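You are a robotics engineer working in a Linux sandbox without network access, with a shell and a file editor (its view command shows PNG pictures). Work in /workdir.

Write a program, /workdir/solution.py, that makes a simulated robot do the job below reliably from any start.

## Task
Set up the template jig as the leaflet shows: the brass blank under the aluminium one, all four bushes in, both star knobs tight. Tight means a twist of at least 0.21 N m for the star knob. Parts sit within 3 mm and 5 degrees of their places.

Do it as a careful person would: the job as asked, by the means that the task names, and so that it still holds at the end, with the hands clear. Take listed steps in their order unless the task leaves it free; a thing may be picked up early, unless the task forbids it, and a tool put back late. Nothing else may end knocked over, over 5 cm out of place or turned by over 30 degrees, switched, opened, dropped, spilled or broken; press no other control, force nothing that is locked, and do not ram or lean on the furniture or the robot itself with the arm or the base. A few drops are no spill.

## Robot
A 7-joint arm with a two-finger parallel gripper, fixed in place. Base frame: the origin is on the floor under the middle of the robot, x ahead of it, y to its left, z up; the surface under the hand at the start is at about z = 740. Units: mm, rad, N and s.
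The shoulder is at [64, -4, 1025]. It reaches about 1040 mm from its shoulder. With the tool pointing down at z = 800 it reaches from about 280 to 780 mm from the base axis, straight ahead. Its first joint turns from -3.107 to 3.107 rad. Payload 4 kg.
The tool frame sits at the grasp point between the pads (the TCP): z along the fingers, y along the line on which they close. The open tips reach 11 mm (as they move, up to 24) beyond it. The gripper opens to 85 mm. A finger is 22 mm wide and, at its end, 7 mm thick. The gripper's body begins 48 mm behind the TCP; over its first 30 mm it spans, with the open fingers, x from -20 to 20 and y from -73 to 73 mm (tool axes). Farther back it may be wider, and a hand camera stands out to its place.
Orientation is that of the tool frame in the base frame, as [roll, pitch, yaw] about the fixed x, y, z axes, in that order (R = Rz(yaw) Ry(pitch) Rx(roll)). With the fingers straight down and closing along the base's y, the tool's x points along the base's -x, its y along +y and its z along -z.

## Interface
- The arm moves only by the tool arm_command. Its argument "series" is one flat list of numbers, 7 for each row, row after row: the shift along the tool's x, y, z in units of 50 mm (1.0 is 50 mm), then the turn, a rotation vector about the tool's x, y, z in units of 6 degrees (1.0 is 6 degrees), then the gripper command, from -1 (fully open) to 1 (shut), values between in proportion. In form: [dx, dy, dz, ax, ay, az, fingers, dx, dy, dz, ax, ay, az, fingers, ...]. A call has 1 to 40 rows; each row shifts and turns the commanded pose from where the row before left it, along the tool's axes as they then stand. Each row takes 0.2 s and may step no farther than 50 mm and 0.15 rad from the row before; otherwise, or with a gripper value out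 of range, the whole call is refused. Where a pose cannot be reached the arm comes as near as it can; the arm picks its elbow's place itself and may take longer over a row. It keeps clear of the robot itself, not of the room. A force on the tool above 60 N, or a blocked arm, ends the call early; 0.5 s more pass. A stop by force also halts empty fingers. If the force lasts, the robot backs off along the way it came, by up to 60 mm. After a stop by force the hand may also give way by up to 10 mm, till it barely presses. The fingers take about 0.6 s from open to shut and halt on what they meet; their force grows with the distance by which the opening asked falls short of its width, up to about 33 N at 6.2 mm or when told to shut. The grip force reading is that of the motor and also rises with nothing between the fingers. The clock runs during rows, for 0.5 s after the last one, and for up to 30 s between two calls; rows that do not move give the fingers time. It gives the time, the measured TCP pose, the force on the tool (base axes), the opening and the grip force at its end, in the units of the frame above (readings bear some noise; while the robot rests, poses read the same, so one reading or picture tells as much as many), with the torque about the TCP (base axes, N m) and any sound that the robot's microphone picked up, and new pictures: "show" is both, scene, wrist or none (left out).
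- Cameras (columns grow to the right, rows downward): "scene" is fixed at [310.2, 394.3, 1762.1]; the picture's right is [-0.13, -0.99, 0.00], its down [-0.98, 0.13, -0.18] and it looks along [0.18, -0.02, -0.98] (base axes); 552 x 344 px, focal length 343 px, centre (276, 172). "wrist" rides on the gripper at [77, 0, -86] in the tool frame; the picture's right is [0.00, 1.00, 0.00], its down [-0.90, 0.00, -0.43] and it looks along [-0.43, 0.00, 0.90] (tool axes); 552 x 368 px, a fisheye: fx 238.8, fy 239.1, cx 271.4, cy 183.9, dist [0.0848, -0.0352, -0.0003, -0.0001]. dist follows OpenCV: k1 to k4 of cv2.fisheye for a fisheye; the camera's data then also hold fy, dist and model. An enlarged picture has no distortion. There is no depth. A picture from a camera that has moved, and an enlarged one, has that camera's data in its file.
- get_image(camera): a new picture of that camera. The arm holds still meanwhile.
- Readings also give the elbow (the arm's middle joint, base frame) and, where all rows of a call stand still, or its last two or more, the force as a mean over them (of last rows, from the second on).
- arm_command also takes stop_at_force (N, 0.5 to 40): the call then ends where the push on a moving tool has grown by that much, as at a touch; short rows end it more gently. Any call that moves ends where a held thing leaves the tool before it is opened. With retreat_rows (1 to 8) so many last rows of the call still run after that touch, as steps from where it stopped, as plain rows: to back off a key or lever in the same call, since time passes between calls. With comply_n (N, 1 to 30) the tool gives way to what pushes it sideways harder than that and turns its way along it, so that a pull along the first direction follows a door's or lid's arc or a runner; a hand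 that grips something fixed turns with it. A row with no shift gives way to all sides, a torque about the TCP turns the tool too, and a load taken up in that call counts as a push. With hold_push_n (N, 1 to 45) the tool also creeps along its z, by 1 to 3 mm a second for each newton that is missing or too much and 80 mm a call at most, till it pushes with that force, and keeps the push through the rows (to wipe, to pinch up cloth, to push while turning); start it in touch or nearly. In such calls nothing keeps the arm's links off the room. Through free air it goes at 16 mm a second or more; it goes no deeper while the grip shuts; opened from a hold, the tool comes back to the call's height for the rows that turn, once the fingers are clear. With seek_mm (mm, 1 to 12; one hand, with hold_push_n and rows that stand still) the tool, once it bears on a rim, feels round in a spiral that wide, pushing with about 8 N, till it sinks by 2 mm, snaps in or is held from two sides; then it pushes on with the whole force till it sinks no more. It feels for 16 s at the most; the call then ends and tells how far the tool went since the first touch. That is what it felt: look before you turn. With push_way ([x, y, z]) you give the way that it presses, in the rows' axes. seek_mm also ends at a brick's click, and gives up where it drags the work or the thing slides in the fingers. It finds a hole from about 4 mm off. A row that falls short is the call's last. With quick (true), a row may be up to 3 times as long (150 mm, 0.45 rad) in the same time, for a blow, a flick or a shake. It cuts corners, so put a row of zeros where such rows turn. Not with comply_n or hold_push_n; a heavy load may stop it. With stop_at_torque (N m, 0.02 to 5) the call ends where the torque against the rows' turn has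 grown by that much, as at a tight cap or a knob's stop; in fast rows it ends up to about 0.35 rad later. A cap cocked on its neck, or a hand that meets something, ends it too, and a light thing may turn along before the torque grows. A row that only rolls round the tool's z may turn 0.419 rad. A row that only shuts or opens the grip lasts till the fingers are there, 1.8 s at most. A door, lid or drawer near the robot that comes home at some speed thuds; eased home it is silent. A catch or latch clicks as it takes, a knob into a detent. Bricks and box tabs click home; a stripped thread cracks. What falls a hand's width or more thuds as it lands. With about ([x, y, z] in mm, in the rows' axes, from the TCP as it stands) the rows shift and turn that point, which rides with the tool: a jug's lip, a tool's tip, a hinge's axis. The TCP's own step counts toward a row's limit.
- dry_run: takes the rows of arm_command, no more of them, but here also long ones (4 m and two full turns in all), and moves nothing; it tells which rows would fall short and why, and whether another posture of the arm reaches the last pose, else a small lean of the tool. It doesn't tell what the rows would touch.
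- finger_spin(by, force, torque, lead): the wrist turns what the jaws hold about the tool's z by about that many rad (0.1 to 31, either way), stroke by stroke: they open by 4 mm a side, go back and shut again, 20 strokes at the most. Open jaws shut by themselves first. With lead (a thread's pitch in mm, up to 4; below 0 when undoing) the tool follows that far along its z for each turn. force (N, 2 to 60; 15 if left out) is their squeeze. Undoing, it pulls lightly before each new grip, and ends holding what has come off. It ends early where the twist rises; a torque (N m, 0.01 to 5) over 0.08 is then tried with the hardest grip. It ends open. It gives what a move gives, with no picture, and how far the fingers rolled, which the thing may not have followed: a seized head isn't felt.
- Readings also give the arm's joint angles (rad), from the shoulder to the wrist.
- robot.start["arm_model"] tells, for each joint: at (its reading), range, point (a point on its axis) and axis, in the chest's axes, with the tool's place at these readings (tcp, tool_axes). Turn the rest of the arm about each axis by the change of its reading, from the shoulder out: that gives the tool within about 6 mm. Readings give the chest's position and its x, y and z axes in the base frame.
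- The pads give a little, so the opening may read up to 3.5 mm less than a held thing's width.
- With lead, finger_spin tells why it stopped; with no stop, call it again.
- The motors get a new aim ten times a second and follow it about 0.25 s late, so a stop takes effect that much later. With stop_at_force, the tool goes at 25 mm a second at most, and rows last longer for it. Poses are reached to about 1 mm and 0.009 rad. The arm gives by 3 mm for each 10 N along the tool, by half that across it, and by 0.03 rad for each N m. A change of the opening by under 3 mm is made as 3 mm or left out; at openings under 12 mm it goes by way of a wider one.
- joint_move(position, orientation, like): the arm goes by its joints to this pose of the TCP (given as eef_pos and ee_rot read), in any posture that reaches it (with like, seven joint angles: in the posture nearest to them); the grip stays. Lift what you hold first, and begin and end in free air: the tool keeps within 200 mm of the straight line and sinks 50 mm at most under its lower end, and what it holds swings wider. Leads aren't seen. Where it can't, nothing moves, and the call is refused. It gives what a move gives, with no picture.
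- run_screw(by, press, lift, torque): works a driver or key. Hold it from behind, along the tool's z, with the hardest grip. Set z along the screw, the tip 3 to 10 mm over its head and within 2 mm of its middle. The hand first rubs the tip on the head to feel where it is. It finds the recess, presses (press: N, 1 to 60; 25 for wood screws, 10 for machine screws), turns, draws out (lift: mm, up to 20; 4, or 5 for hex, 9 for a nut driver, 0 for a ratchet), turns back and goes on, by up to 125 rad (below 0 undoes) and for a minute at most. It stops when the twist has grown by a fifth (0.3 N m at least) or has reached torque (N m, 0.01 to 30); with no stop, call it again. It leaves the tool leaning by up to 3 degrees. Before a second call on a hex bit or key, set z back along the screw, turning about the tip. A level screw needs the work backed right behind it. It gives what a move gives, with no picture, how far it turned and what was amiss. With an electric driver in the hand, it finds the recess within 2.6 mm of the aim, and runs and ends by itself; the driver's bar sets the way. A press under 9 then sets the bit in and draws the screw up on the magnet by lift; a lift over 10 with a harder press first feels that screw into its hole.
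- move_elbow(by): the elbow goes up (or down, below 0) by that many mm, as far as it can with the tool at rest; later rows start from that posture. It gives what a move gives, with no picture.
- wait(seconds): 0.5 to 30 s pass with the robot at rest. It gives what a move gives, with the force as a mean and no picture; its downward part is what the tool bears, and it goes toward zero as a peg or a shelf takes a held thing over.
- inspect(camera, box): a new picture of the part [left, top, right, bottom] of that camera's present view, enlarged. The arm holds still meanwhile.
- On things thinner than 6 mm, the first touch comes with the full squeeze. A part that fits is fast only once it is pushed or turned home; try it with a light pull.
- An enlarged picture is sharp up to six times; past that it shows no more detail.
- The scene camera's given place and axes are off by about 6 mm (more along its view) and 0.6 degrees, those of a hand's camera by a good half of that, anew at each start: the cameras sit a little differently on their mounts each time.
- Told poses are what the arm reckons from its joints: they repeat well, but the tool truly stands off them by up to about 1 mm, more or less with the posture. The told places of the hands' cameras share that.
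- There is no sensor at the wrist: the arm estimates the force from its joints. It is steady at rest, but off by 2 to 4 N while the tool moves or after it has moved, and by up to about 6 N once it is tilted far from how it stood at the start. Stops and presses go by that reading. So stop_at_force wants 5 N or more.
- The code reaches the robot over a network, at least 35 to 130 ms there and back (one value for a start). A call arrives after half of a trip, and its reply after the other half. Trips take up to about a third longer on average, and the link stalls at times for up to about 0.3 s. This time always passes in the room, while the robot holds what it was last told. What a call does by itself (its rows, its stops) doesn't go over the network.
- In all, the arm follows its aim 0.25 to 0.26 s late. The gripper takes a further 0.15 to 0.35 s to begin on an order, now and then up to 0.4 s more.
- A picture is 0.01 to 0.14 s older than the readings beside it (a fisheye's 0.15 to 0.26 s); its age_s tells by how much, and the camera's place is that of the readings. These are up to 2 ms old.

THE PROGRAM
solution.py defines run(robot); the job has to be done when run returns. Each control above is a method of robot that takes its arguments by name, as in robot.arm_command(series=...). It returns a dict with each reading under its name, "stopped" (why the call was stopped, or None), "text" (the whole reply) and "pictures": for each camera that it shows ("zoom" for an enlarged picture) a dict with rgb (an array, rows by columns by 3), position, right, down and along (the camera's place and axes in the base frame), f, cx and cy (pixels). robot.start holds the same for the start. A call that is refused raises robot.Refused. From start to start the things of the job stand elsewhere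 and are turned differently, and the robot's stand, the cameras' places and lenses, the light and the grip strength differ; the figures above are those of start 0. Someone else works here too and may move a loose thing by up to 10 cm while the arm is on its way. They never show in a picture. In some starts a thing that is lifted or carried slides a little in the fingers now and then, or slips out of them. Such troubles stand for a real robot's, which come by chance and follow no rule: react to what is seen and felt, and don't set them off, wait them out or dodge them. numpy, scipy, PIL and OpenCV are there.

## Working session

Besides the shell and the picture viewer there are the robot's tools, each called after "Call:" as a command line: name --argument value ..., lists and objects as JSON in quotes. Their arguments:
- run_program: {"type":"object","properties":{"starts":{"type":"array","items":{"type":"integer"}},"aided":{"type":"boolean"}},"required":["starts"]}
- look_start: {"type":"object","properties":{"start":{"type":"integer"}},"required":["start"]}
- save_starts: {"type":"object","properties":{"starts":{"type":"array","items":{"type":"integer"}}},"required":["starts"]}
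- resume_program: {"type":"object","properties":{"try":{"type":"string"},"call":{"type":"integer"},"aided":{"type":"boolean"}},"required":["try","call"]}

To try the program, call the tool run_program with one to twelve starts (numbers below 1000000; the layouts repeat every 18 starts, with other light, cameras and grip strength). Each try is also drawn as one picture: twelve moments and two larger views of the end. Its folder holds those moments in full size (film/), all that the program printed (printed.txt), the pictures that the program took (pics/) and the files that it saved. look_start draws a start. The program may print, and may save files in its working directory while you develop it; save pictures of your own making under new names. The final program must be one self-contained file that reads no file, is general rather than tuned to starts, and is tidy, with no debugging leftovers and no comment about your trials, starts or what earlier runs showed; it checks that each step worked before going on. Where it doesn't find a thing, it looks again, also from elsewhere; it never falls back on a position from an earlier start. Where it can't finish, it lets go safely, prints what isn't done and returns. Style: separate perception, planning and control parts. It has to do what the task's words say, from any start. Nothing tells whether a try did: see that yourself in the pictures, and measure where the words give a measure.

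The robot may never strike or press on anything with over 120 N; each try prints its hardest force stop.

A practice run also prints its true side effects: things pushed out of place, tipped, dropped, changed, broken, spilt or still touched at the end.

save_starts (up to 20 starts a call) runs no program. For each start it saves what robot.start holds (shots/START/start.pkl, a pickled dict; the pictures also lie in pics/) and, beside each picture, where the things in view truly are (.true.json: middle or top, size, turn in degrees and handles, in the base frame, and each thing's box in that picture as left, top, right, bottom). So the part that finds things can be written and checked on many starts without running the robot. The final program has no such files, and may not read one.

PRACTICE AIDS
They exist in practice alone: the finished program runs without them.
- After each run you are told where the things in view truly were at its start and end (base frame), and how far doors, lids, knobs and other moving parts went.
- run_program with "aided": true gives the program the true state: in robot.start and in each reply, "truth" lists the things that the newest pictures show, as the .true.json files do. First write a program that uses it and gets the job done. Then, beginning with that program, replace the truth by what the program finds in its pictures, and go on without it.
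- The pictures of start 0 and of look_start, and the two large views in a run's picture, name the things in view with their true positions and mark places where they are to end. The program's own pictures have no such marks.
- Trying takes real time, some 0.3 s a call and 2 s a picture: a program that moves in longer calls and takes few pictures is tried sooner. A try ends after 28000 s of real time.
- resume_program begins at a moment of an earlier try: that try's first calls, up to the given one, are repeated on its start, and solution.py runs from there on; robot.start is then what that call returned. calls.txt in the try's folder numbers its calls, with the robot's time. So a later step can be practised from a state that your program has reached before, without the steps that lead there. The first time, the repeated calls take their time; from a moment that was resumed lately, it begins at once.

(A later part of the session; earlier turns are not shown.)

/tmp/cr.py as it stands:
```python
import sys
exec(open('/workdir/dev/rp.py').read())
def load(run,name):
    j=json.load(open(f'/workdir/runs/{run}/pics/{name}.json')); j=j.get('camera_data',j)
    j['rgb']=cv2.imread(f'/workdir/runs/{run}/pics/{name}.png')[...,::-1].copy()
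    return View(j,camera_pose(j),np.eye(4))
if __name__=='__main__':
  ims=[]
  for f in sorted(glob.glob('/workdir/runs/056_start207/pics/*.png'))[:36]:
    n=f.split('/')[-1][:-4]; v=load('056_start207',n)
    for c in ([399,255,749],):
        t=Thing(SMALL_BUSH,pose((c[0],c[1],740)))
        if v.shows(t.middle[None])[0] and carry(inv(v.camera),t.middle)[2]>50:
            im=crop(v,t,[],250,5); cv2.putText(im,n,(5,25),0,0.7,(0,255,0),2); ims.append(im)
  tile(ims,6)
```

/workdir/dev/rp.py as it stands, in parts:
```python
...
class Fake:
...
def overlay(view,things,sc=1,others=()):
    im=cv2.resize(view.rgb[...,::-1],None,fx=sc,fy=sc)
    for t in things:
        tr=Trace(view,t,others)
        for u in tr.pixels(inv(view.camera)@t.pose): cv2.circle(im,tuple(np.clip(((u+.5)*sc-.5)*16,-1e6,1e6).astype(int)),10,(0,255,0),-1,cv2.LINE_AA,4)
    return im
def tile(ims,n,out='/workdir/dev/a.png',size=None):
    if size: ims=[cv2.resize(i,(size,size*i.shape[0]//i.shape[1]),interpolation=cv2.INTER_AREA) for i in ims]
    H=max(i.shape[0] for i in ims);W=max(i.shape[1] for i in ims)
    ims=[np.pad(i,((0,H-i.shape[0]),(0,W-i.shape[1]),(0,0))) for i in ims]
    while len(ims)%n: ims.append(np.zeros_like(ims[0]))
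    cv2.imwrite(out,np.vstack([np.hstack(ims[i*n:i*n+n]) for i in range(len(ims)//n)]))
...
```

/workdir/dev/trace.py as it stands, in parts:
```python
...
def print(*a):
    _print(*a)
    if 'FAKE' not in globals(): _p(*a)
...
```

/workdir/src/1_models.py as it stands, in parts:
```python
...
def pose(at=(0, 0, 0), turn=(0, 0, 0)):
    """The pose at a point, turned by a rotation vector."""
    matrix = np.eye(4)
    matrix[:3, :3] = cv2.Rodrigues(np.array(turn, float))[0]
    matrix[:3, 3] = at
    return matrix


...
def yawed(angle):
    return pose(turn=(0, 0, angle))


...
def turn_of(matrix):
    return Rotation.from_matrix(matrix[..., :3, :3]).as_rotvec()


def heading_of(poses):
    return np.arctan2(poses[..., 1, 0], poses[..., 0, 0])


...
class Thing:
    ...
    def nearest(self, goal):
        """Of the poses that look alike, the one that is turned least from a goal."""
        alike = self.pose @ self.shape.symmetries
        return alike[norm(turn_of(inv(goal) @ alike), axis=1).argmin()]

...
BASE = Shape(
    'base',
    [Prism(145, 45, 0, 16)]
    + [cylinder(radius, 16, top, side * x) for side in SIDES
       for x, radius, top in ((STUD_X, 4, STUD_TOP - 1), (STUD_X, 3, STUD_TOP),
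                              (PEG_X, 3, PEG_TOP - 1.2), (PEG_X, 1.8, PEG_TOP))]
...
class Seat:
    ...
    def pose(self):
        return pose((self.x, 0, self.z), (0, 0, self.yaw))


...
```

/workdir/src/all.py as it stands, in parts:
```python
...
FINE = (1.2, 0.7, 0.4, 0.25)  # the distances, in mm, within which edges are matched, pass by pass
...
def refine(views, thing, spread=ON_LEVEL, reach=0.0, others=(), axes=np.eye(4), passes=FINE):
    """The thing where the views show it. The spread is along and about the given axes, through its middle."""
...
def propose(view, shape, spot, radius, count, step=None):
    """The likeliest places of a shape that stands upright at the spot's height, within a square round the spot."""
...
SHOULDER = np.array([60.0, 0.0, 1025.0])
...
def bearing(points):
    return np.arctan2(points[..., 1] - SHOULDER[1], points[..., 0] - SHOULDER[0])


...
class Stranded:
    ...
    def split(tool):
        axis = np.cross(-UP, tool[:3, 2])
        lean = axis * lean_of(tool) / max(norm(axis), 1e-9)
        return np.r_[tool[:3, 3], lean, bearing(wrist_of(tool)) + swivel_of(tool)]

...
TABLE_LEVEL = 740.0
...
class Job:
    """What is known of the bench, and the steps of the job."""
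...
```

```bash
cd /workdir; cat dev/rp.py; cat dev/trace.py; cat dev/build.sh; grep -h -i "base" runs/05[47]*/trace.txt | head -30
```

```text
"""offline replay helpers"""
import sys,pickle,time,json,glob
SRC=''.join(open(f).read() for f in sorted(glob.glob('/workdir/src/[1-4]_*.py')))
open('/tmp/all.py','w').write(SRC); exec(compile(SRC,'/tmp/all.py','exec'))
np.set_printoptions(precision=2,suppress=True,linewidth=200)
class End(BaseException): pass
class Fake:
    class Refused(Exception): pass
    def __init__(s,d):
        s.log=pickle.load(open(f'/workdir/runs/{d}/log.pkl','rb')); s.start=s.log[0][2]; s.i=0
    def __getattr__(s,name):
        def call(**kw):
            s.i+=1
            if s.i>=len(s.log): raise End('log ended')
            n,k,out=s.log[s.i]
            if n!=name: raise End(f'diverged at {s.i}: {name} vs {n}')
            if 'refused' in out: raise s.Refused(out['refused'])
            return out
        return call
NAMES={'locating pin':PIN,'brown backing board':BOARD,'brass blank':BRASS_BLANK,'long aluminium blank':ALUMINIUM_BLANK,'red drill template':TEMPLATE,'large drill bush':LARGE_BUSH,'small drill bush':SMALL_BUSH,'blue heel spacer':SPACER,'strap clamp':CLAMP,'star knob':KNOB}
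def truth(n):
    T={}
    for f in glob.glob(f'/workdir/shots/{n%18}/pics/*.true.json'):
        for t in json.load(open(f))['things']:
            if t['name'] in NAMES: T[(t['name'],*t['centre'])]=Thing(NAMES[t['name']],pose((*t['centre'][:2],t['foot_top_z'][0]),(0,0,np.radians(t['yaw']))))
    return list(T.values())
def overlay(view,things,sc=1,others=()):
    im=cv2.resize(view.rgb[...,::-1],None,fx=sc,fy=sc)
    for t in things:
        tr=Trace(view,t,others)
        for u in tr.pixels(inv(view.camera)@t.pose): cv2.circle(im,tuple(np.clip(((u+.5)*sc-.5)*16,-1e6,1e6).astype(int)),10,(0,255,0),-1,cv2.LINE_AA,4)
    return im
def tile(ims,n,out='/workdir/dev/a.png',size=None):
    if size: ims=[cv2.resize(i,(size,size*i.shape[0]//i.shape[1]),interpolation=cv2.INTER_AREA) for i in ims]
    H=max(i.shape[0] for i in ims);W=max(i.shape[1] for i in ims)
    ims=[np.pad(i,((0,H-i.shape[0]),(0,W-i.shape[1]),(0,0))) for i in ims]
    while len(ims)%n: ims.append(np.zeros_like(ims[0]))
    cv2.imwrite(out,np.vstack([np.hstack(ims[i*n:i*n+n]) for i in range(len(ims)//n)]))
VIEWS=[]
_v=Arm.view
def _view(s,p): VIEWS.append(_v(s,p)); return VIEWS[-1]
Arm.view=_view
def mapimg(job):
    g=job.ground; T=job.terrain(); im=np.zeros(g.walls.shape+(3,),np.uint8)
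    im[g.table]=(150,100,60); im[g.walls]=(60,60,160); im[T.heights>0]=(255,255,255); return im[::-1].copy()
def crop(v,t,things,sz=400,m=1.4,others=()):
    c=v.project(t.middle[None])[0]; h=v.scale(t.middle)*max(t.shape.radius,t.shape.height/2)*m; sc=sz/2/h
    im=cv2.warpAffine(v.rgb[...,::-1],np.array([[sc,0,sz/2-c[0]*sc],[0,sc,sz/2-c[1]*sc]]),(sz,sz),flags=cv2.INTER_CUBIC)
    im=(255*(im/255.)**0.6).astype(np.uint8)
    for t,col in things:
        for u in Trace(v,t,others).pixels(inv(v.camera)@t.pose): cv2.circle(im,tuple(np.clip(((u-c)*sc+sz/2)*16,-1e6,1e6).astype(int)),14,col,-1,cv2.LINE_AA,4)
    return im
SHAPES={s.name:s for s in (PIN,HOLDER,LARGE_BUSH,SMALL_BUSH,SPACER,CLAMP,KNOB,BOARD,BRASS_BLANK,ALUMINIUM_BLANK,TEMPLATE,BASE)}
SHAPES.update({s.name:s for s in (BATTENS,THUMB_NUT)})
def state(run):
    S=pickle.load(open(f'/workdir/dev/state/{run}.pkl','rb')); F=Fake(run.split('.')[0]); job=Job(F); un=lambda t:Thing(SHAPES[t[0]],t[1],t[2])
    job.base=un(S['base']); job.loose=[un(t) for t in S['loose']]; job.fixtures=[un(t) for t in S['fixtures']]; job.seated={SEATS[i]:un(t) for i,t in S['seated'].items()}
    job.bench=BenchMap(job.base.pose); job.bench.bare=S['bare']; cov=S['ground']['table'][::2,::2]|job.bench.covered_by([job.base,*job.fixtures]); job.bench.covered_by=lambda p:cov; job.ground=Ground(job.bench,[]); job.oldwalls=S['ground']['walls']; job.arm.mount=S['mount']; job.log=F.log
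    return job
def view_at(job,i):
    k=i
    while 'eef_pos' not in job.log[k][2]: k-=1
    job.arm.reading=job.log[k][2]
    return job.arm.view(list(job.log[i][2]['pictures'].values())[0])
_TR=open('trace.txt','w') if 'FAKE' not in globals() else sys.stdout
_print=print
def _p(*a): _print(f'#{_n()}',*a,file=_TR,flush=True)
def print(*a):
    _print(*a)
    if 'FAKE' not in globals(): _p(*a)
def _hook(cls, name, show):
    f = getattr(cls, name)
    def g(self, *a, **k):
        out = f(self, *a, **k)
        try: show(self, out, *a, **k)
        except Exception as e: _p('hook', name, repr(e))
        return out
    setattr(cls, name, g)
def _n(): return len(REC.log) - 1 if 'REC' in globals() else FAKE.i
def _d(v): return np.round(np.degrees(v), 1)
_hook(Job, 'calibrate', lambda s, o: _p('base', s.base.pose[:3, 3], _d(turn_of(s.base.pose))[2], round(s.base.score, 2)))
_hook(Job, 'survey', lambda s, o: _p('survey', ' '.join(f'{t.shape.name[:5]}:{t.score:.2f}' for t in s.loose + s.fixtures if t.score)))
_hook(Job, 'plan', lambda s, t, p, g: setattr(s,'_plan',f'{p.shape.name} at {p.middle} tilt {_d(p.tilt)} cost {t.cost:.1f} lean {_d(lean_of(t.pick))}/{_d(lean_of(t.goal @ t.grasp.tool))} play {t.grasp.play} short {t.short:.1f} {"" if t.final else "ASIDE"}'))
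_pick=Job.pick
def _pk2(s,p,t): _p('PICK',s._plan,'sight',s._sight); _pick(s,p,t)
Job.pick=_pk2
_LAST=(None,Thing(PIN,np.eye(4))); _ref=refine
def refine(*a,**k):
    global _LAST
    _LAST=(a[1],_ref(*a,**k)); return _LAST[1]
_ww=wrong_way_round; _TW=''
def wrong_way_round(v,t,o):
    global _TW
    r=_ww(v,t,o); _TW=f'{t.score:.2f}'+(f' twin {_LAST[1].score:.2f}' if t.shape.twin else '')
    if r: _p('  TWIN',t.shape.name,_TW)
    return r
_hook(Job,'sight',lambda s,o,p,t: setattr(s,'_sight',_TW))
_hook(Job, 'look_back', lambda s, o, e: _p(f'  back {_TW} off {o.middle - e.middle} {_d(turn_of(o.pose @ inv(e.pose)))}'))
def _lu(s,o,g,h,guide): s.arm._g=o[0]; _p(f'  hand {_INF} guide {_LAST[1].score:.2f} {(o[1][:3, 3] - g[:3, 3])[:2]}')
_hook(Job, 'line_up', _lu)
_hook(Job, 'knob_at', lambda s, o, d: _p(f'  knob {o.score:.2f} off {o.pose[:3, 3] - d[:3, 3]}'))
_bo=borne_out; _BO=[]
def borne_out(v,t,o): _BO.append(_bo(v,t,o)); return _BO[-1]
def _ex(s,o,shape,spot,hints,ign):
    t=s.loose[-1] if o else None; _p(f'  examine {shape.name} {spot.round()} h{len(hints)} ->',f'{t.middle} {t.score:.2f} tilt {_d(t.tilt)}' if o else f'none {max(_BO,default=0):.2f}'); _BO.clear()
_hook(Job,'examine',_ex)
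_hook(Job, 'overlook', lambda s, o, sp,d,r,w=None: d==270 and _p('  overlook',sp.round(),o is not None))
_hook(Job, 'miss', lambda s, o, p, n: _p('  miss',p.shape.name,p.middle.round(),f'{_LAST[1].score:.2f}'))
_hook(Arm, 'slide', lambda s, o, sl, f: norm(sl[:2])>1 and _p('  wipe',sl,s.pose[:3,3],s.reading['force'],(o or '')[:20]))
_hook(Arm, 'lift', lambda s, o, h: o and _p('  lower lift',o[:40],s.reading['force']))
_inf = in_fingers
def in_fingers(view, e):
    global _INF
    o = _inf(view, e); _INF=f'{o.score:.2f} off {o.middle - e.middle} {_d(turn_of(o.pose @ inv(e.pose)))}'; return o
def _low(s, o, depth, force=7):
    if depth>0 and getattr(s,'_g',None) is not None: _p(f'  down {(s.pose - s._g)[:3, 3]} of {depth:.1f} F {s.reading["force"]} {(o or "")[11:18]}'); s._g2=s._g; s._g=None
    elif o: _p(f'  lower {depth:.1f} {o[:50]} F {s.reading["force"]}')
_hook(Arm, 'lower', _low)
_hook(Arm, 'seek', lambda s,o,r: _p(f'  seek {(s.pose - s._g2)[:3, 3]} {str(s.reading["stopped"])[18:40]} t {s.reading["t"]}'))
_hook(Arm, 'spin', lambda s,o: _p(f'  spin {s.pose[:3, 3]} {s.reading.get("fingers rolled")} {str(s.reading["stopped"])[:50]}'))
_TN={PIN:'locating pin',BOARD:'brown backing board',BRASS_BLANK:'brass blank',ALUMINIUM_BLANK:'long aluminium blank',TEMPLATE:'red drill template',LARGE_BUSH:'large drill bush',SMALL_BUSH:'small drill bush',SPACER:'blue heel spacer',CLAMP:'strap clamp',KNOB:'star knob'}
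def _truth(s,o,shape,*a):
    log=(REC if 'REC' in globals() else FAKE).log[:_n()+1]; T={}
    for e in log[s._n0:]:
        for t in e[2].get('truth') or []:
            if t['name']==_TN[shape]: T[tuple(t['centre'])]=(t['centre'],t['tilt'],t['yaw'])
    _p('  searched',shape.name,*a,'LOST' if shape in s.lost else '')
_sr=Job.search
def _sr2(s,shape,*a): s._n0=_n()+1; _sr(s,shape,*a)
Job.search=_sr2
_hook(Job,'search',_truth)
_rp=Job.regain_posture
def _rp2(s): q=s.arm.reading['joint angles']; _rp(s); _p('  regain',np.array(q),'->',np.array(s.arm.reading['joint angles']))
Job.regain_posture=_rp2
#!/bin/bash
cd /workdir; cat src/[1-4]_*.py > src/all.py
if [ "$1" = final ]; then cp src/all.py solution.py; else cat src/all.py dev/wrap.py $1 > solution.py; fi
python3 -c "import ast;ast.parse(open('/workdir/solution.py').read())"; wc -l solution.py
#19 base [ 309.45 -451.87  739.01] 179.4 0.52
#19 base [ 310.63 -451.21  739.73] -179.8 0.61
#19 base [501.   260.21 739.09] -90.1 0.59
#22 base [501.76 259.57 739.33] -90.1 0.62
#19 base [501.52 210.37 739.45] -90.0 0.66
#19 base [500.8  259.81 739.89] -90.0 0.68
#20 base [500.87 210.   739.31] -90.0 0.63
#19 base [ 260.78 -500.36  739.73] -179.6 0.53
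#19 base [500.62 260.01 740.23] -90.1 0.68
#19 base [ 260.29 -500.72  739.42] -179.9 0.6
#19 base [ 259.69 -501.19  739.75] -179.8 0.65
#19 base [500.99 260.03 739.73] -89.8 0.65
#19 base [ 260.02 -500.86  739.66] -180.0 0.68
#22 base [500.94 260.05 739.68] -90.0 0.68
#19 base [ 260.54 -501.26  739.93] -179.8 0.65
#19 base [ 260.11 -450.9   740.09] -180.0 0.65
#19 base [ 309.47 -450.26  739.54] 179.6 0.55
#19 base [501.19 260.29 739.79] -89.9 0.63
#19 base [501.02 259.97 739.45] -89.9 0.61
#19 base [ 310.07 -501.24  740.09] -179.9 0.65
```

```bash
cd /workdir; python -c "
import cv2,glob,numpy as np
ims=[]
for f in sorted(glob.glob('runs/059_start231/pics/*.png'))[1:]:
    im=cv2.imread(f); print(f,im.shape); h=330; im=cv2.resize(im,(int(im.shape[1]*h/im.shape[0]),h)); c=np.zeros((h,500,3),np.uint8); c[:,:min(500,im.shape[1])]=im[:,:500]; cv2.putText(c,f.split('/')[-1],(5,20),0,0.6,(0,255,0),2); ims.append(c)
while len(ims)%3: ims.append(ims[0]*0)
cv2.imwrite('dev/a.png',np.vstack([np.hstack(ims[i:i+3]) for i in range(0,len(ims),3)]))
"
```

```text
runs/059_start231/pics/000_wrist.png (368, 552, 3)
runs/059_start231/pics/001_scene.png (344, 552, 3)
runs/059_start231/pics/006_wrist.png (368, 552, 3)
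runs/059_start231/pics/008_wrist.png (368, 552, 3)
runs/059_start231/pics/011_zoom.png (552, 552, 3)
runs/059_start231/pics/013_zoom.png (552, 552, 3)
runs/059_start231/pics/016_zoom.png (552, 552, 3)
runs/059_start231/pics/019_zoom.png (552, 552, 3)
runs/059_start231/pics/022_zoom.png (552, 552, 3)
runs/059_start231/pics/024_zoom.png (552, 552, 3)
```

View /workdir/dev/a.png

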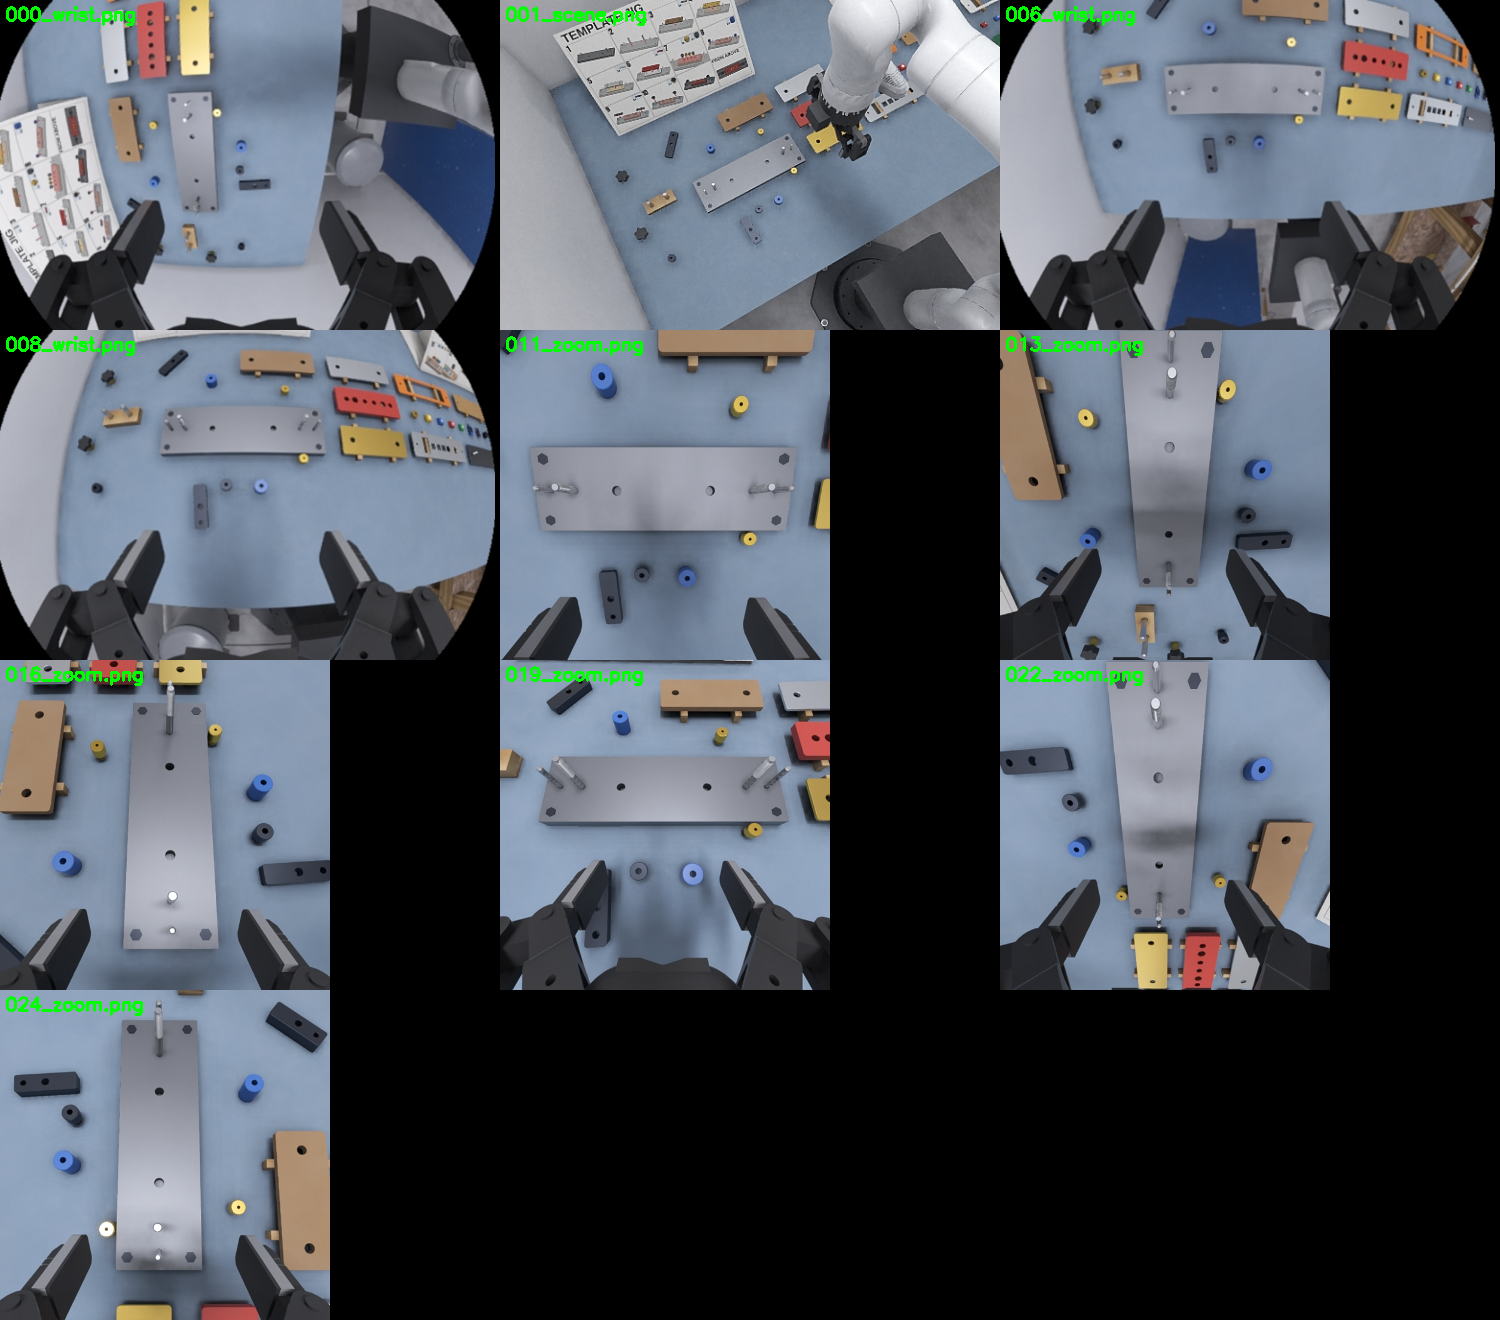

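```bash
cd /workdir; export OMP_NUM_THREADS=1; cat runs/059_start231/pics/011_zoom.json; echo; cat runs/059_start231/pics/000_wrist.json; echo; cat > /tmp/c231.py <<'E'
exec(open('/tmp/cr.py').read().split("if __name__")[0])
R='059_start231'
sc=load(R,'001_scene')
guess=propose(sc,BASE,np.r_[SHOULDER[:2],TABLE_LEVEL],800,1,step=3.0)[0]
print('scene',guess.pose[:3,3],np.degrees(heading_of(guess.pose)),guess.score)
facing=yawed(bearing(guess.middle)-np.pi/2)
v=load(R,'006_wrist')
g=propose(v,BASE,guess.pose[:3,3],60,1)[0]; g.pose=g.nearest(facing)
print('wrist',g.pose[:3,3],np.degrees(heading_of(g.pose)),g.score)
base=refine([v],g,[6,6,6,.002,.002,.05],4,passes=(3,2,1))
print('ref',base.pose[:3,3],np.degrees(heading_of(base.pose)),base.score)
views=[load(R,f'{n:03d}_zoom') for n in (11,13,16,19,22,24)]
loose=np.array([6,6,6,.008,.008,.02])
ims=[overlay(v,[base])]
for w in views:
    t=refine([w],base,loose,14,passes=(3,2,*FINE)); print(t.pose[:3,3],np.degrees(turn_of(inv(base.pose)@t.pose)),t.score)
    ims.append(overlay(w,[t]))
tile(ims,3,size=500)
E
python /tmp/c231.py; grep -n "BASE\b" src/1_models.py
```

```text
{"position": [259.9, -487.9, 1020.6], "right": [-1.0, 0.0033, -0.0021], "down": [0.0026, 0.9703, 0.2418], "along": [0.0029, 0.2418, -0.9703], "f": 353.6, "cx": 274.3, "cy": 384.8, "age_s": 0.158}
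{"position": [63.5, -395.5, 1193.2], "right": [-0.0005, 1.0, -0.0005], "down": [0.9024, 0.0006, 0.4308], "along": [0.4308, -0.0002, -0.9024], "f": 238.8, "cx": 271.4, "cy": 183.9, "fy": 239.1, "dist": [0.0848, -0.0352, -0.0003, -0.0001], "model": "fisheye", "age_s": 0.183}
scene [ 264. -495.  740.] 0.0 0.9354008436203003
wrist [ 258. -509.  740.] 180.0 0.501374363899231
ref [ 259.9  -508.82  744.46] 179.80420106486272 0.4752063420697169
[ 261.3  -506.46  752.36] [0.09 0.1  0.01] 0.7318319730905809
[ 258.66 -503.05  748.55] [-0.18 -0.42  0.16] 0.38246865419983994
[ 262.08 -503.    750.32] [-0.05  1.29  0.03] 0.4666707981928006
[ 259.51 -502.27  748.24] [ 0.35 -1.16 -0.26] 0.40706463693203165
[ 259.41 -502.06  743.95] [-0.14 -0.18 -0.74] 0.2885915530883875
[ 260.02 -500.92  748.66] [-0.09 -1.63  0.07] 0.38741260402450534
319:BASE = Shape(
```

View /workdir/dev/a.png

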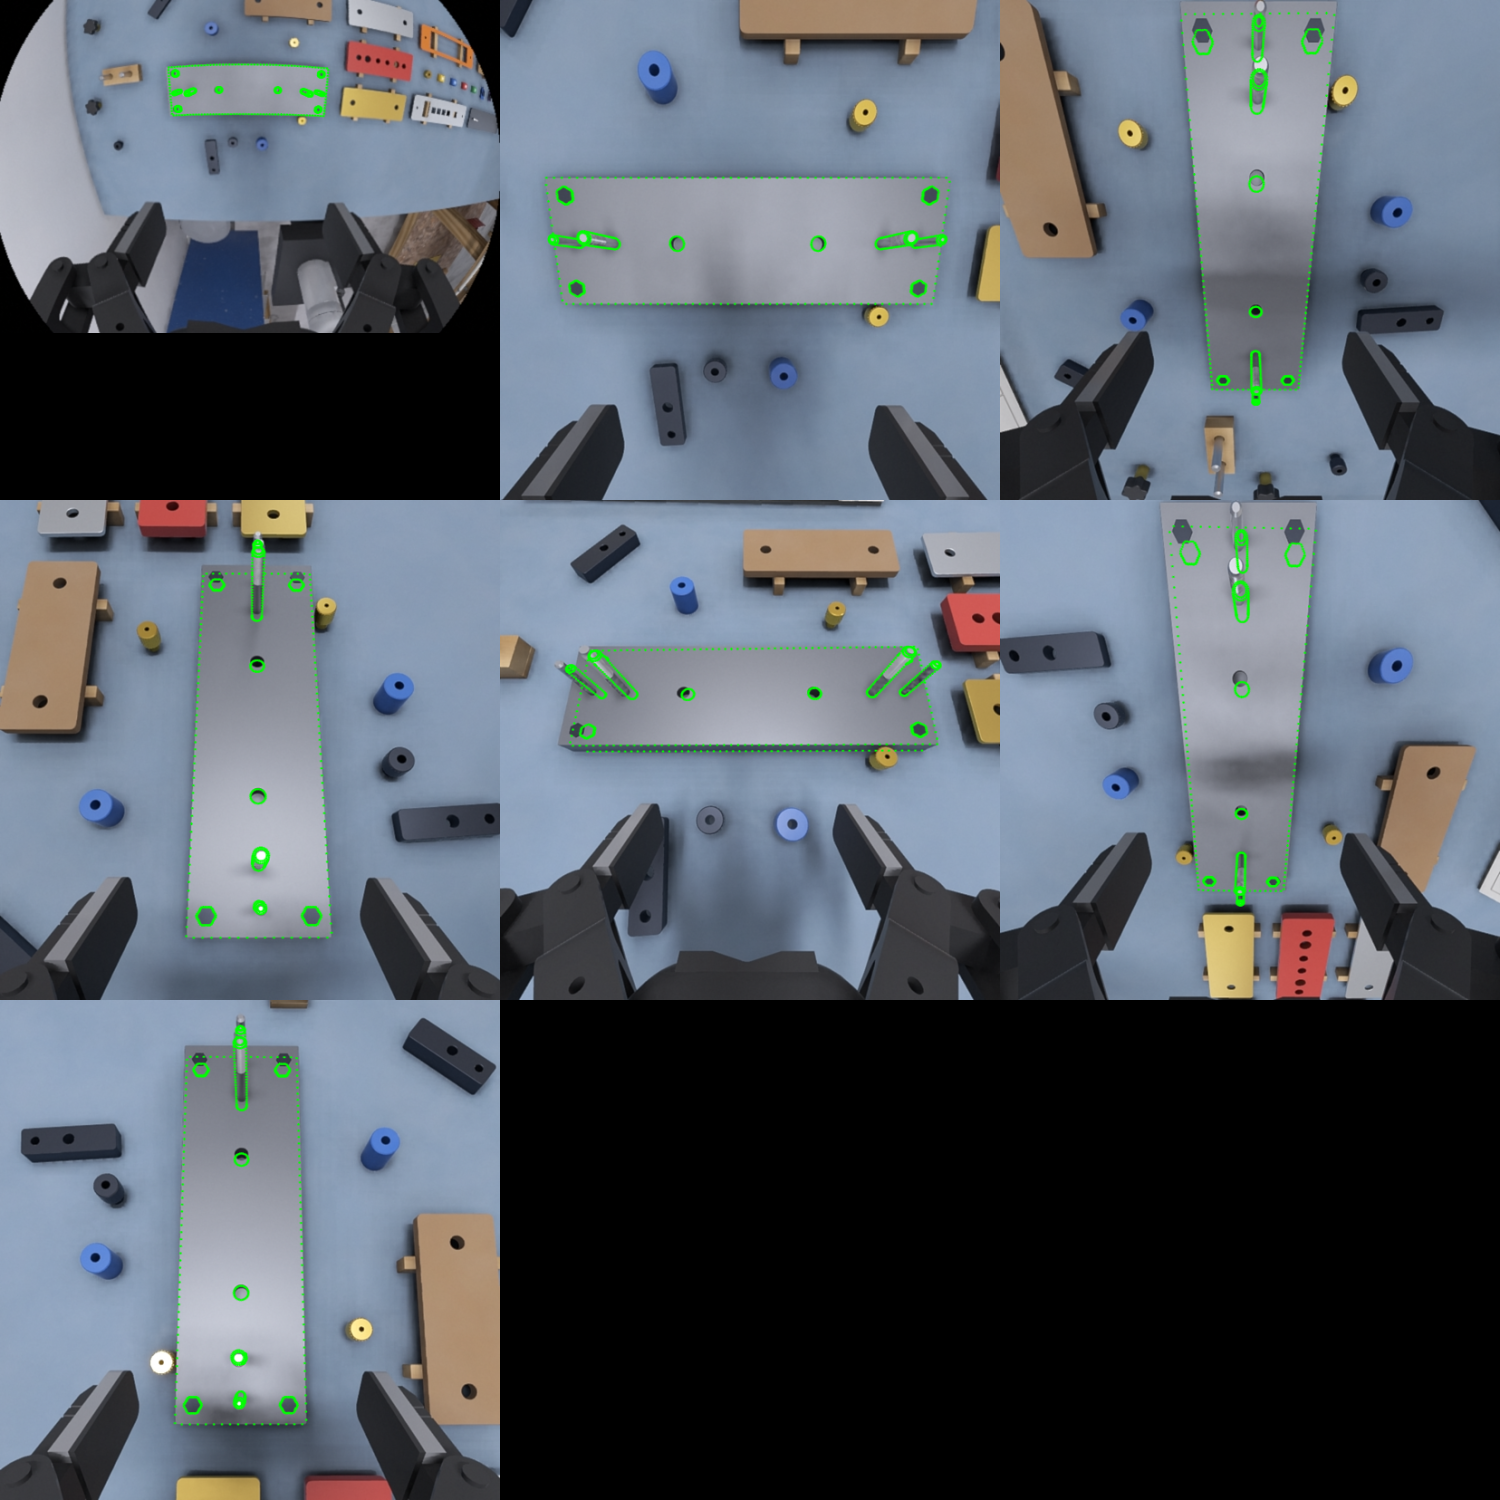

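```bash
cd /workdir; export OMP_NUM_THREADS=1; ls runs/*/log.pkl | wc -l; df -h /workdir | tail -1; cat > /tmp/mk_cal.py <<'E'
exec(open('/tmp/cr.py').read().split("if __name__")[0])
import os
out={}; 
for f in sorted(glob.glob('/workdir/runs/0[3-5]*/log.pkl'),reverse=True):
    run=f.split('/')[-2]; n=run.split('start')[-1]
    if n in out: continue
    try: log=pickle.load(open(f,'rb'))
    except Exception as e: continue
    if log[0][2].get('t',1)!=0: continue
    out[n]=log[:30]
pickle.dump(out,open('/tmp/cal_logs.pkl','wb')); print(len(out),sorted(out))
E
time python /tmp/mk_cal.py; sed -n 300,335p src/1_models.py; grep -n "def aimed" -A12 src/3_planning.py; grep -n "CAMERA\|LENS" src/*.py | grep -v all.py
```

```text
126
/dev/vda        252G   17G   65G  21% /
75 ['100', '101', '102', '103', '104', '105', '106', '107', '108', '109', '110', '111', '112', '113', '114', '115', '116', '117', '118', '119', '120', '121', '122', '123', '124', '125', '126', '127', '128', '129', '130', '131', '132', '133', '134', '135', '136', '137', '138', '139', '140', '141', '142', '143', '144', '145', '146', '147', '148', '149', '15', '150', '151', '152', '153', '154', '155', '156', '157', '158', '16', '207', '212', '213', '214', '215', '216', '217', '218', '219', '220', '221', '222', '7', '9']

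ROUND = 24  # the turns in which a round part is offered to the planner
SIDES = (1, -1)
PIN_X, STUD_X, PEG_X, SOCKET_X = 53.0, 100.0, 126.0, 22.0
STUD_TOP, PEG_TOP, BATTEN_HEIGHT, PIN_FOOT = 62.7, 50.6, 12.0, 4.5


def plate(name, colour, thickness, bores=()):
    holes = [cylinder(radius, 0, thickness, side * x) for x, radius in ((PIN_X, 5.45), *bores) for side in SIDES]
    return Shape(name, [Prism(75, 28, 0, thickness, 4)], holes, colour, turns=2, flips=True,
                 stands=(BATTEN_HEIGHT, 0), grips=[by_sides(56, 0, thickness, 71)], drop=7, sure=0.65)


def bush(name, colour, head, shank, bore):
    prisms = [cylinder(head, 8, 17.4), cylinder(head - 0.6, 12, 18), cylinder(shank, 1, 8), cylinder(shank - 1, 0, 4)]
    return Shape(name, prisms, [cylinder(bore, 0, 18)], colour, turns=ROUND, twin=(np.pi, 0, 0),
                 tilts=(66, 90, 180), grips=[by_sides(2 * head, 8, 18), by_ends(18, 3, 3)], drop=3)


BASE = Shape(
    'base',
    [Prism(145, 45, 0, 16)]
    + [cylinder(radius, 16, top, side * x) for side in SIDES
       for x, radius, top in ((STUD_X, 4, STUD_TOP - 1), (STUD_X, 3, STUD_TOP),
                              (PEG_X, 3, PEG_TOP - 1.2), (PEG_X, 1.8, PEG_TOP))]
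    + [Star(5.33, 6.0, 16, 16.8, x * 132.2, y * 33.1) for x, y in product(SIDES, SIDES)],
    [cylinder(5.25, PIN_FOOT, 16, side * PIN_X) for side in SIDES], turns=2, sure=0.4)
HOLDER = Shape('pin holder', [Prism(39, 15.5, 0, 20)], [cylinder(5.8, 4, 20, side * SOCKET_X) for side in SIDES],
               'wood', turns=2, sure=0.4)
BATTENS = Shape('battens', [Prism(5, 39, 0, BATTEN_HEIGHT, x=side * 37.5) for side in SIDES])  # under each plate
PIN = Shape('locating pin', [cylinder(5, 1.5, 43.5), cylinder(3.5, 0, 45)], turns=ROUND, flips=True,
            stands=(), tilts=(90,), grips=[by_sides(10, 21, 45), by_ends(45, 3, 3)], drop=3, sure=0.45)
BOARD = plate('backing board', 'wood', 6)
BRASS_BLANK = plate('brass blank', 'brass', 3)
ALUMINIUM_BLANK = plate('aluminium blank', 'grey', 3)
TEMPLATE = plate('drill template', 'red', 8, ((34, 6.85), (11, 5.0)))
451:def aimed(target, distance, turn):
452-    """The tool, turned as given, with the camera at a distance from the target and the target in its free field."""
453-    return pose(target) @ turn @ pose(-distance * SIGHT - WRIST[1].centre * [1, 1, 0] + [0, 0, 86])
454-
455-
456-def blend(start, end):
457-    """Poses in easy steps from one to the other, turning the way that keeps the wrist within its range."""
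458-    def split(tool):
459-        axis = np.cross(-UP, tool[:3, 2])
460-        lean = axis * lean_of(tool) / max(norm(axis), 1e-9)
461-        return np.r_[tool[:3, 3], lean, bearing(wrist_of(tool)) + swivel_of(tool)]
462-
463-    first, last = split(start), split(end)
real	0m6.221s
user	0m1.138s
sys	0m3.027s
```

```bash
cd /workdir; export OMP_NUM_THREADS=1; cat > /tmp/cal_stat.py <<'E'
exec(open('/tmp/cr.py').read().split("if __name__")[0])
L=pickle.load(open('/tmp/cal_logs.pkl','rb')); res={}; data={}
_cal=calibrate
def calibrate(views,base):
    global GOT
    GOT=([(v.picture,v.carrier,v.mount,[(b.pose) for b in v.blockers]) for v in views],base.pose,base.score); return _cal(views,base)
for n,log in L.items():
    F=Fake.__new__(Fake); F.log=log; F.start=log[0][2]; F.i=0
    job=Job(F); m0=job.arm.mount.copy()
    try: job.calibrate()
    except BaseException as e: print(n,repr(e)); continue
    d=inv(m0)@job.arm.mount; res[n]=np.r_[d[:3,3],np.degrees(turn_of(d)),job.base.score,GOT[2]]; data[n]=(GOT,job.arm.mount,job.base.pose)
A=np.array(list(res.values())); print(len(A)); print('mean',A.mean(0)); print('std',A.std(0)); print('min',A.min(0)); print('max',A.max(0)); print(np.sort(A[:,2]).round(1)); print(np.sort(A[:,6]))
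pickle.dump(data,open('/tmp/cal_data.pkl','wb'))
E
time python /tmp/cal_stat.py; grep -n "def hand_at" -A10 src/1_models.py src/3_planning.py; sed -n 1,75p src/1_models.py
```

```text
src/1_models.py:405:def hand_at(tool, opening):
src/1_models.py-406-    """What the wrist camera sees of the hand."""
src/1_models.py-407-    return Thing(Shape('hand', finger_prisms(opening) + [PALM]), tool)
"""Sets up the template jig as its leaflet shows.

  geometry    poses, and the solids that everything is built from
  models      the parts of the kit, their seats on the base, and the hand
  perception  finds parts by their edges in the pictures, and maps the bench
  planning    chooses grasps, viewpoints and routes that are in reach and clear
  control     moves the arm, and checks each step of the job

Units are mm, rad and N. A pose is a 4 x 4 matrix, in the robot's base frame unless told otherwise.
"""
from collections import Counter
from dataclasses import dataclass
from functools import cached_property, lru_cache
from itertools import product

import cv2
import numpy as np
from numpy.linalg import inv, norm
from scipy.optimize import least_squares
from scipy.spatial.distance import cdist
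from scipy.spatial.transform import Rotation


class Setback(Exception):
    """A step did not work, but may if it is tried afresh."""


class FellShort(Setback):
    """The arm did not get to a pose."""


class Unfinished(Exception):
    """The job cannot go on."""


# ======================================================================================== geometry

UP = np.array([0.0, 0.0, 1.0])


def pose(at=(0, 0, 0), turn=(0, 0, 0)):
    """The pose at a point, turned by a rotation vector."""
    matrix = np.eye(4)
    matrix[:3, :3] = cv2.Rodrigues(np.array(turn, float))[0]
    matrix[:3, 3] = at
    return matrix


def rolled(angle):
    return pose(turn=(angle, 0, 0))


def pitched(angle):
    return pose(turn=(0, angle, 0))


def yawed(angle):
    return pose(turn=(0, 0, angle))


def raised(poses, height):
    return pose((0, 0, height)) @ poses


def carry(poses, points):
    """Points of a frame as seen from outside it; takes one pose or a stack of them."""
    moved = np.asarray(points) @ poses[..., :3, :3].swapaxes(-1, -2)
    return moved + (poses[:3, 3] if poses.ndim == 2 else poses[:, None, :3, 3])


def turn_of(matrix):
    return Rotation.from_matrix(matrix[..., :3, :3]).as_rotvec()


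def heading_of(poses):bash: 13325 Killed                     python /tmp/cal_stat.py

real	3m7.580s
user	2m55.239s
sys	0m8.498s
```

```bash
cd /workdir; export OMP_NUM_THREADS=1; free -g | head -2; sed -i 's/^    job=Job(F); m0/    VIEWS.clear(); log[:]=log; job=Job(F); m0/; s/^for n,log in L.items():/for n in list(L):\n    log=L.pop(n)/' /tmp/cal_stat.py; time python /tmp/cal_stat.py
```

```text
               total        used        free      shared  buff/cache   available
Mem:               3           0           3           0           0           3
75
mean [ 0.   -0.41  1.11  0.   -0.01 -0.    0.64  0.67]
std [1.92 2.13 4.08 0.23 0.24 0.26 0.04 0.04]
min [-4.17 -5.68 -6.8  -0.74 -0.44 -0.62  0.52  0.57]
max [ 3.5   4.83 12.07  0.46  0.6   0.58  0.71  0.74]
[-6.8 -5.9 -5.9 -5.7 -5.3 -5.2 -4.4 -4.3 -4.1 -3.9 -3.7 -3.7 -3.6 -3.5 -3.1 -2.8 -2.4 -2.2 -2.1 -2.  -1.7 -1.7 -1.6 -1.5 -1.3 -0.8 -0.7 -0.5 -0.4  0.   0.2  0.3  0.7  0.7  0.9  1.   1.2  1.4  2.
  2.2  2.5  2.5  2.6  2.6  2.7  2.7  2.7  2.8  2.8  2.8  3.   3.   3.   3.3  3.5  3.5  3.8  3.8  3.9  4.   4.4  4.7  4.9  5.1  5.5  5.7  5.7  6.4  6.5  6.9  7.2  7.5  8.4 10.4 12.1]
[0.52 0.53 0.55 0.55 0.57 0.58 0.58 0.59 0.59 0.6  0.61 0.61 0.61 0.61 0.61 0.61 0.62 0.62 0.62 0.62 0.62 0.62 0.63 0.63 0.63 0.63 0.63 0.63 0.64 0.64 0.64 0.64 0.65 0.65 0.65 0.65 0.65 0.65 0.65
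 0.65 0.65 0.65 0.65 0.65 0.66 0.66 0.66 0.66 0.66 0.66 0.67 0.67 0.67 0.67 0.67 0.67 0.68 0.68 0.68 0.68 0.68 0.68 0.68 0.68 0.69 0.69 0.69 0.69 0.69 0.69 0.69 0.69 0.69 0.7  0.71]
real	3m43.154s
user	3m37.612s
sys	0m6.955s
```

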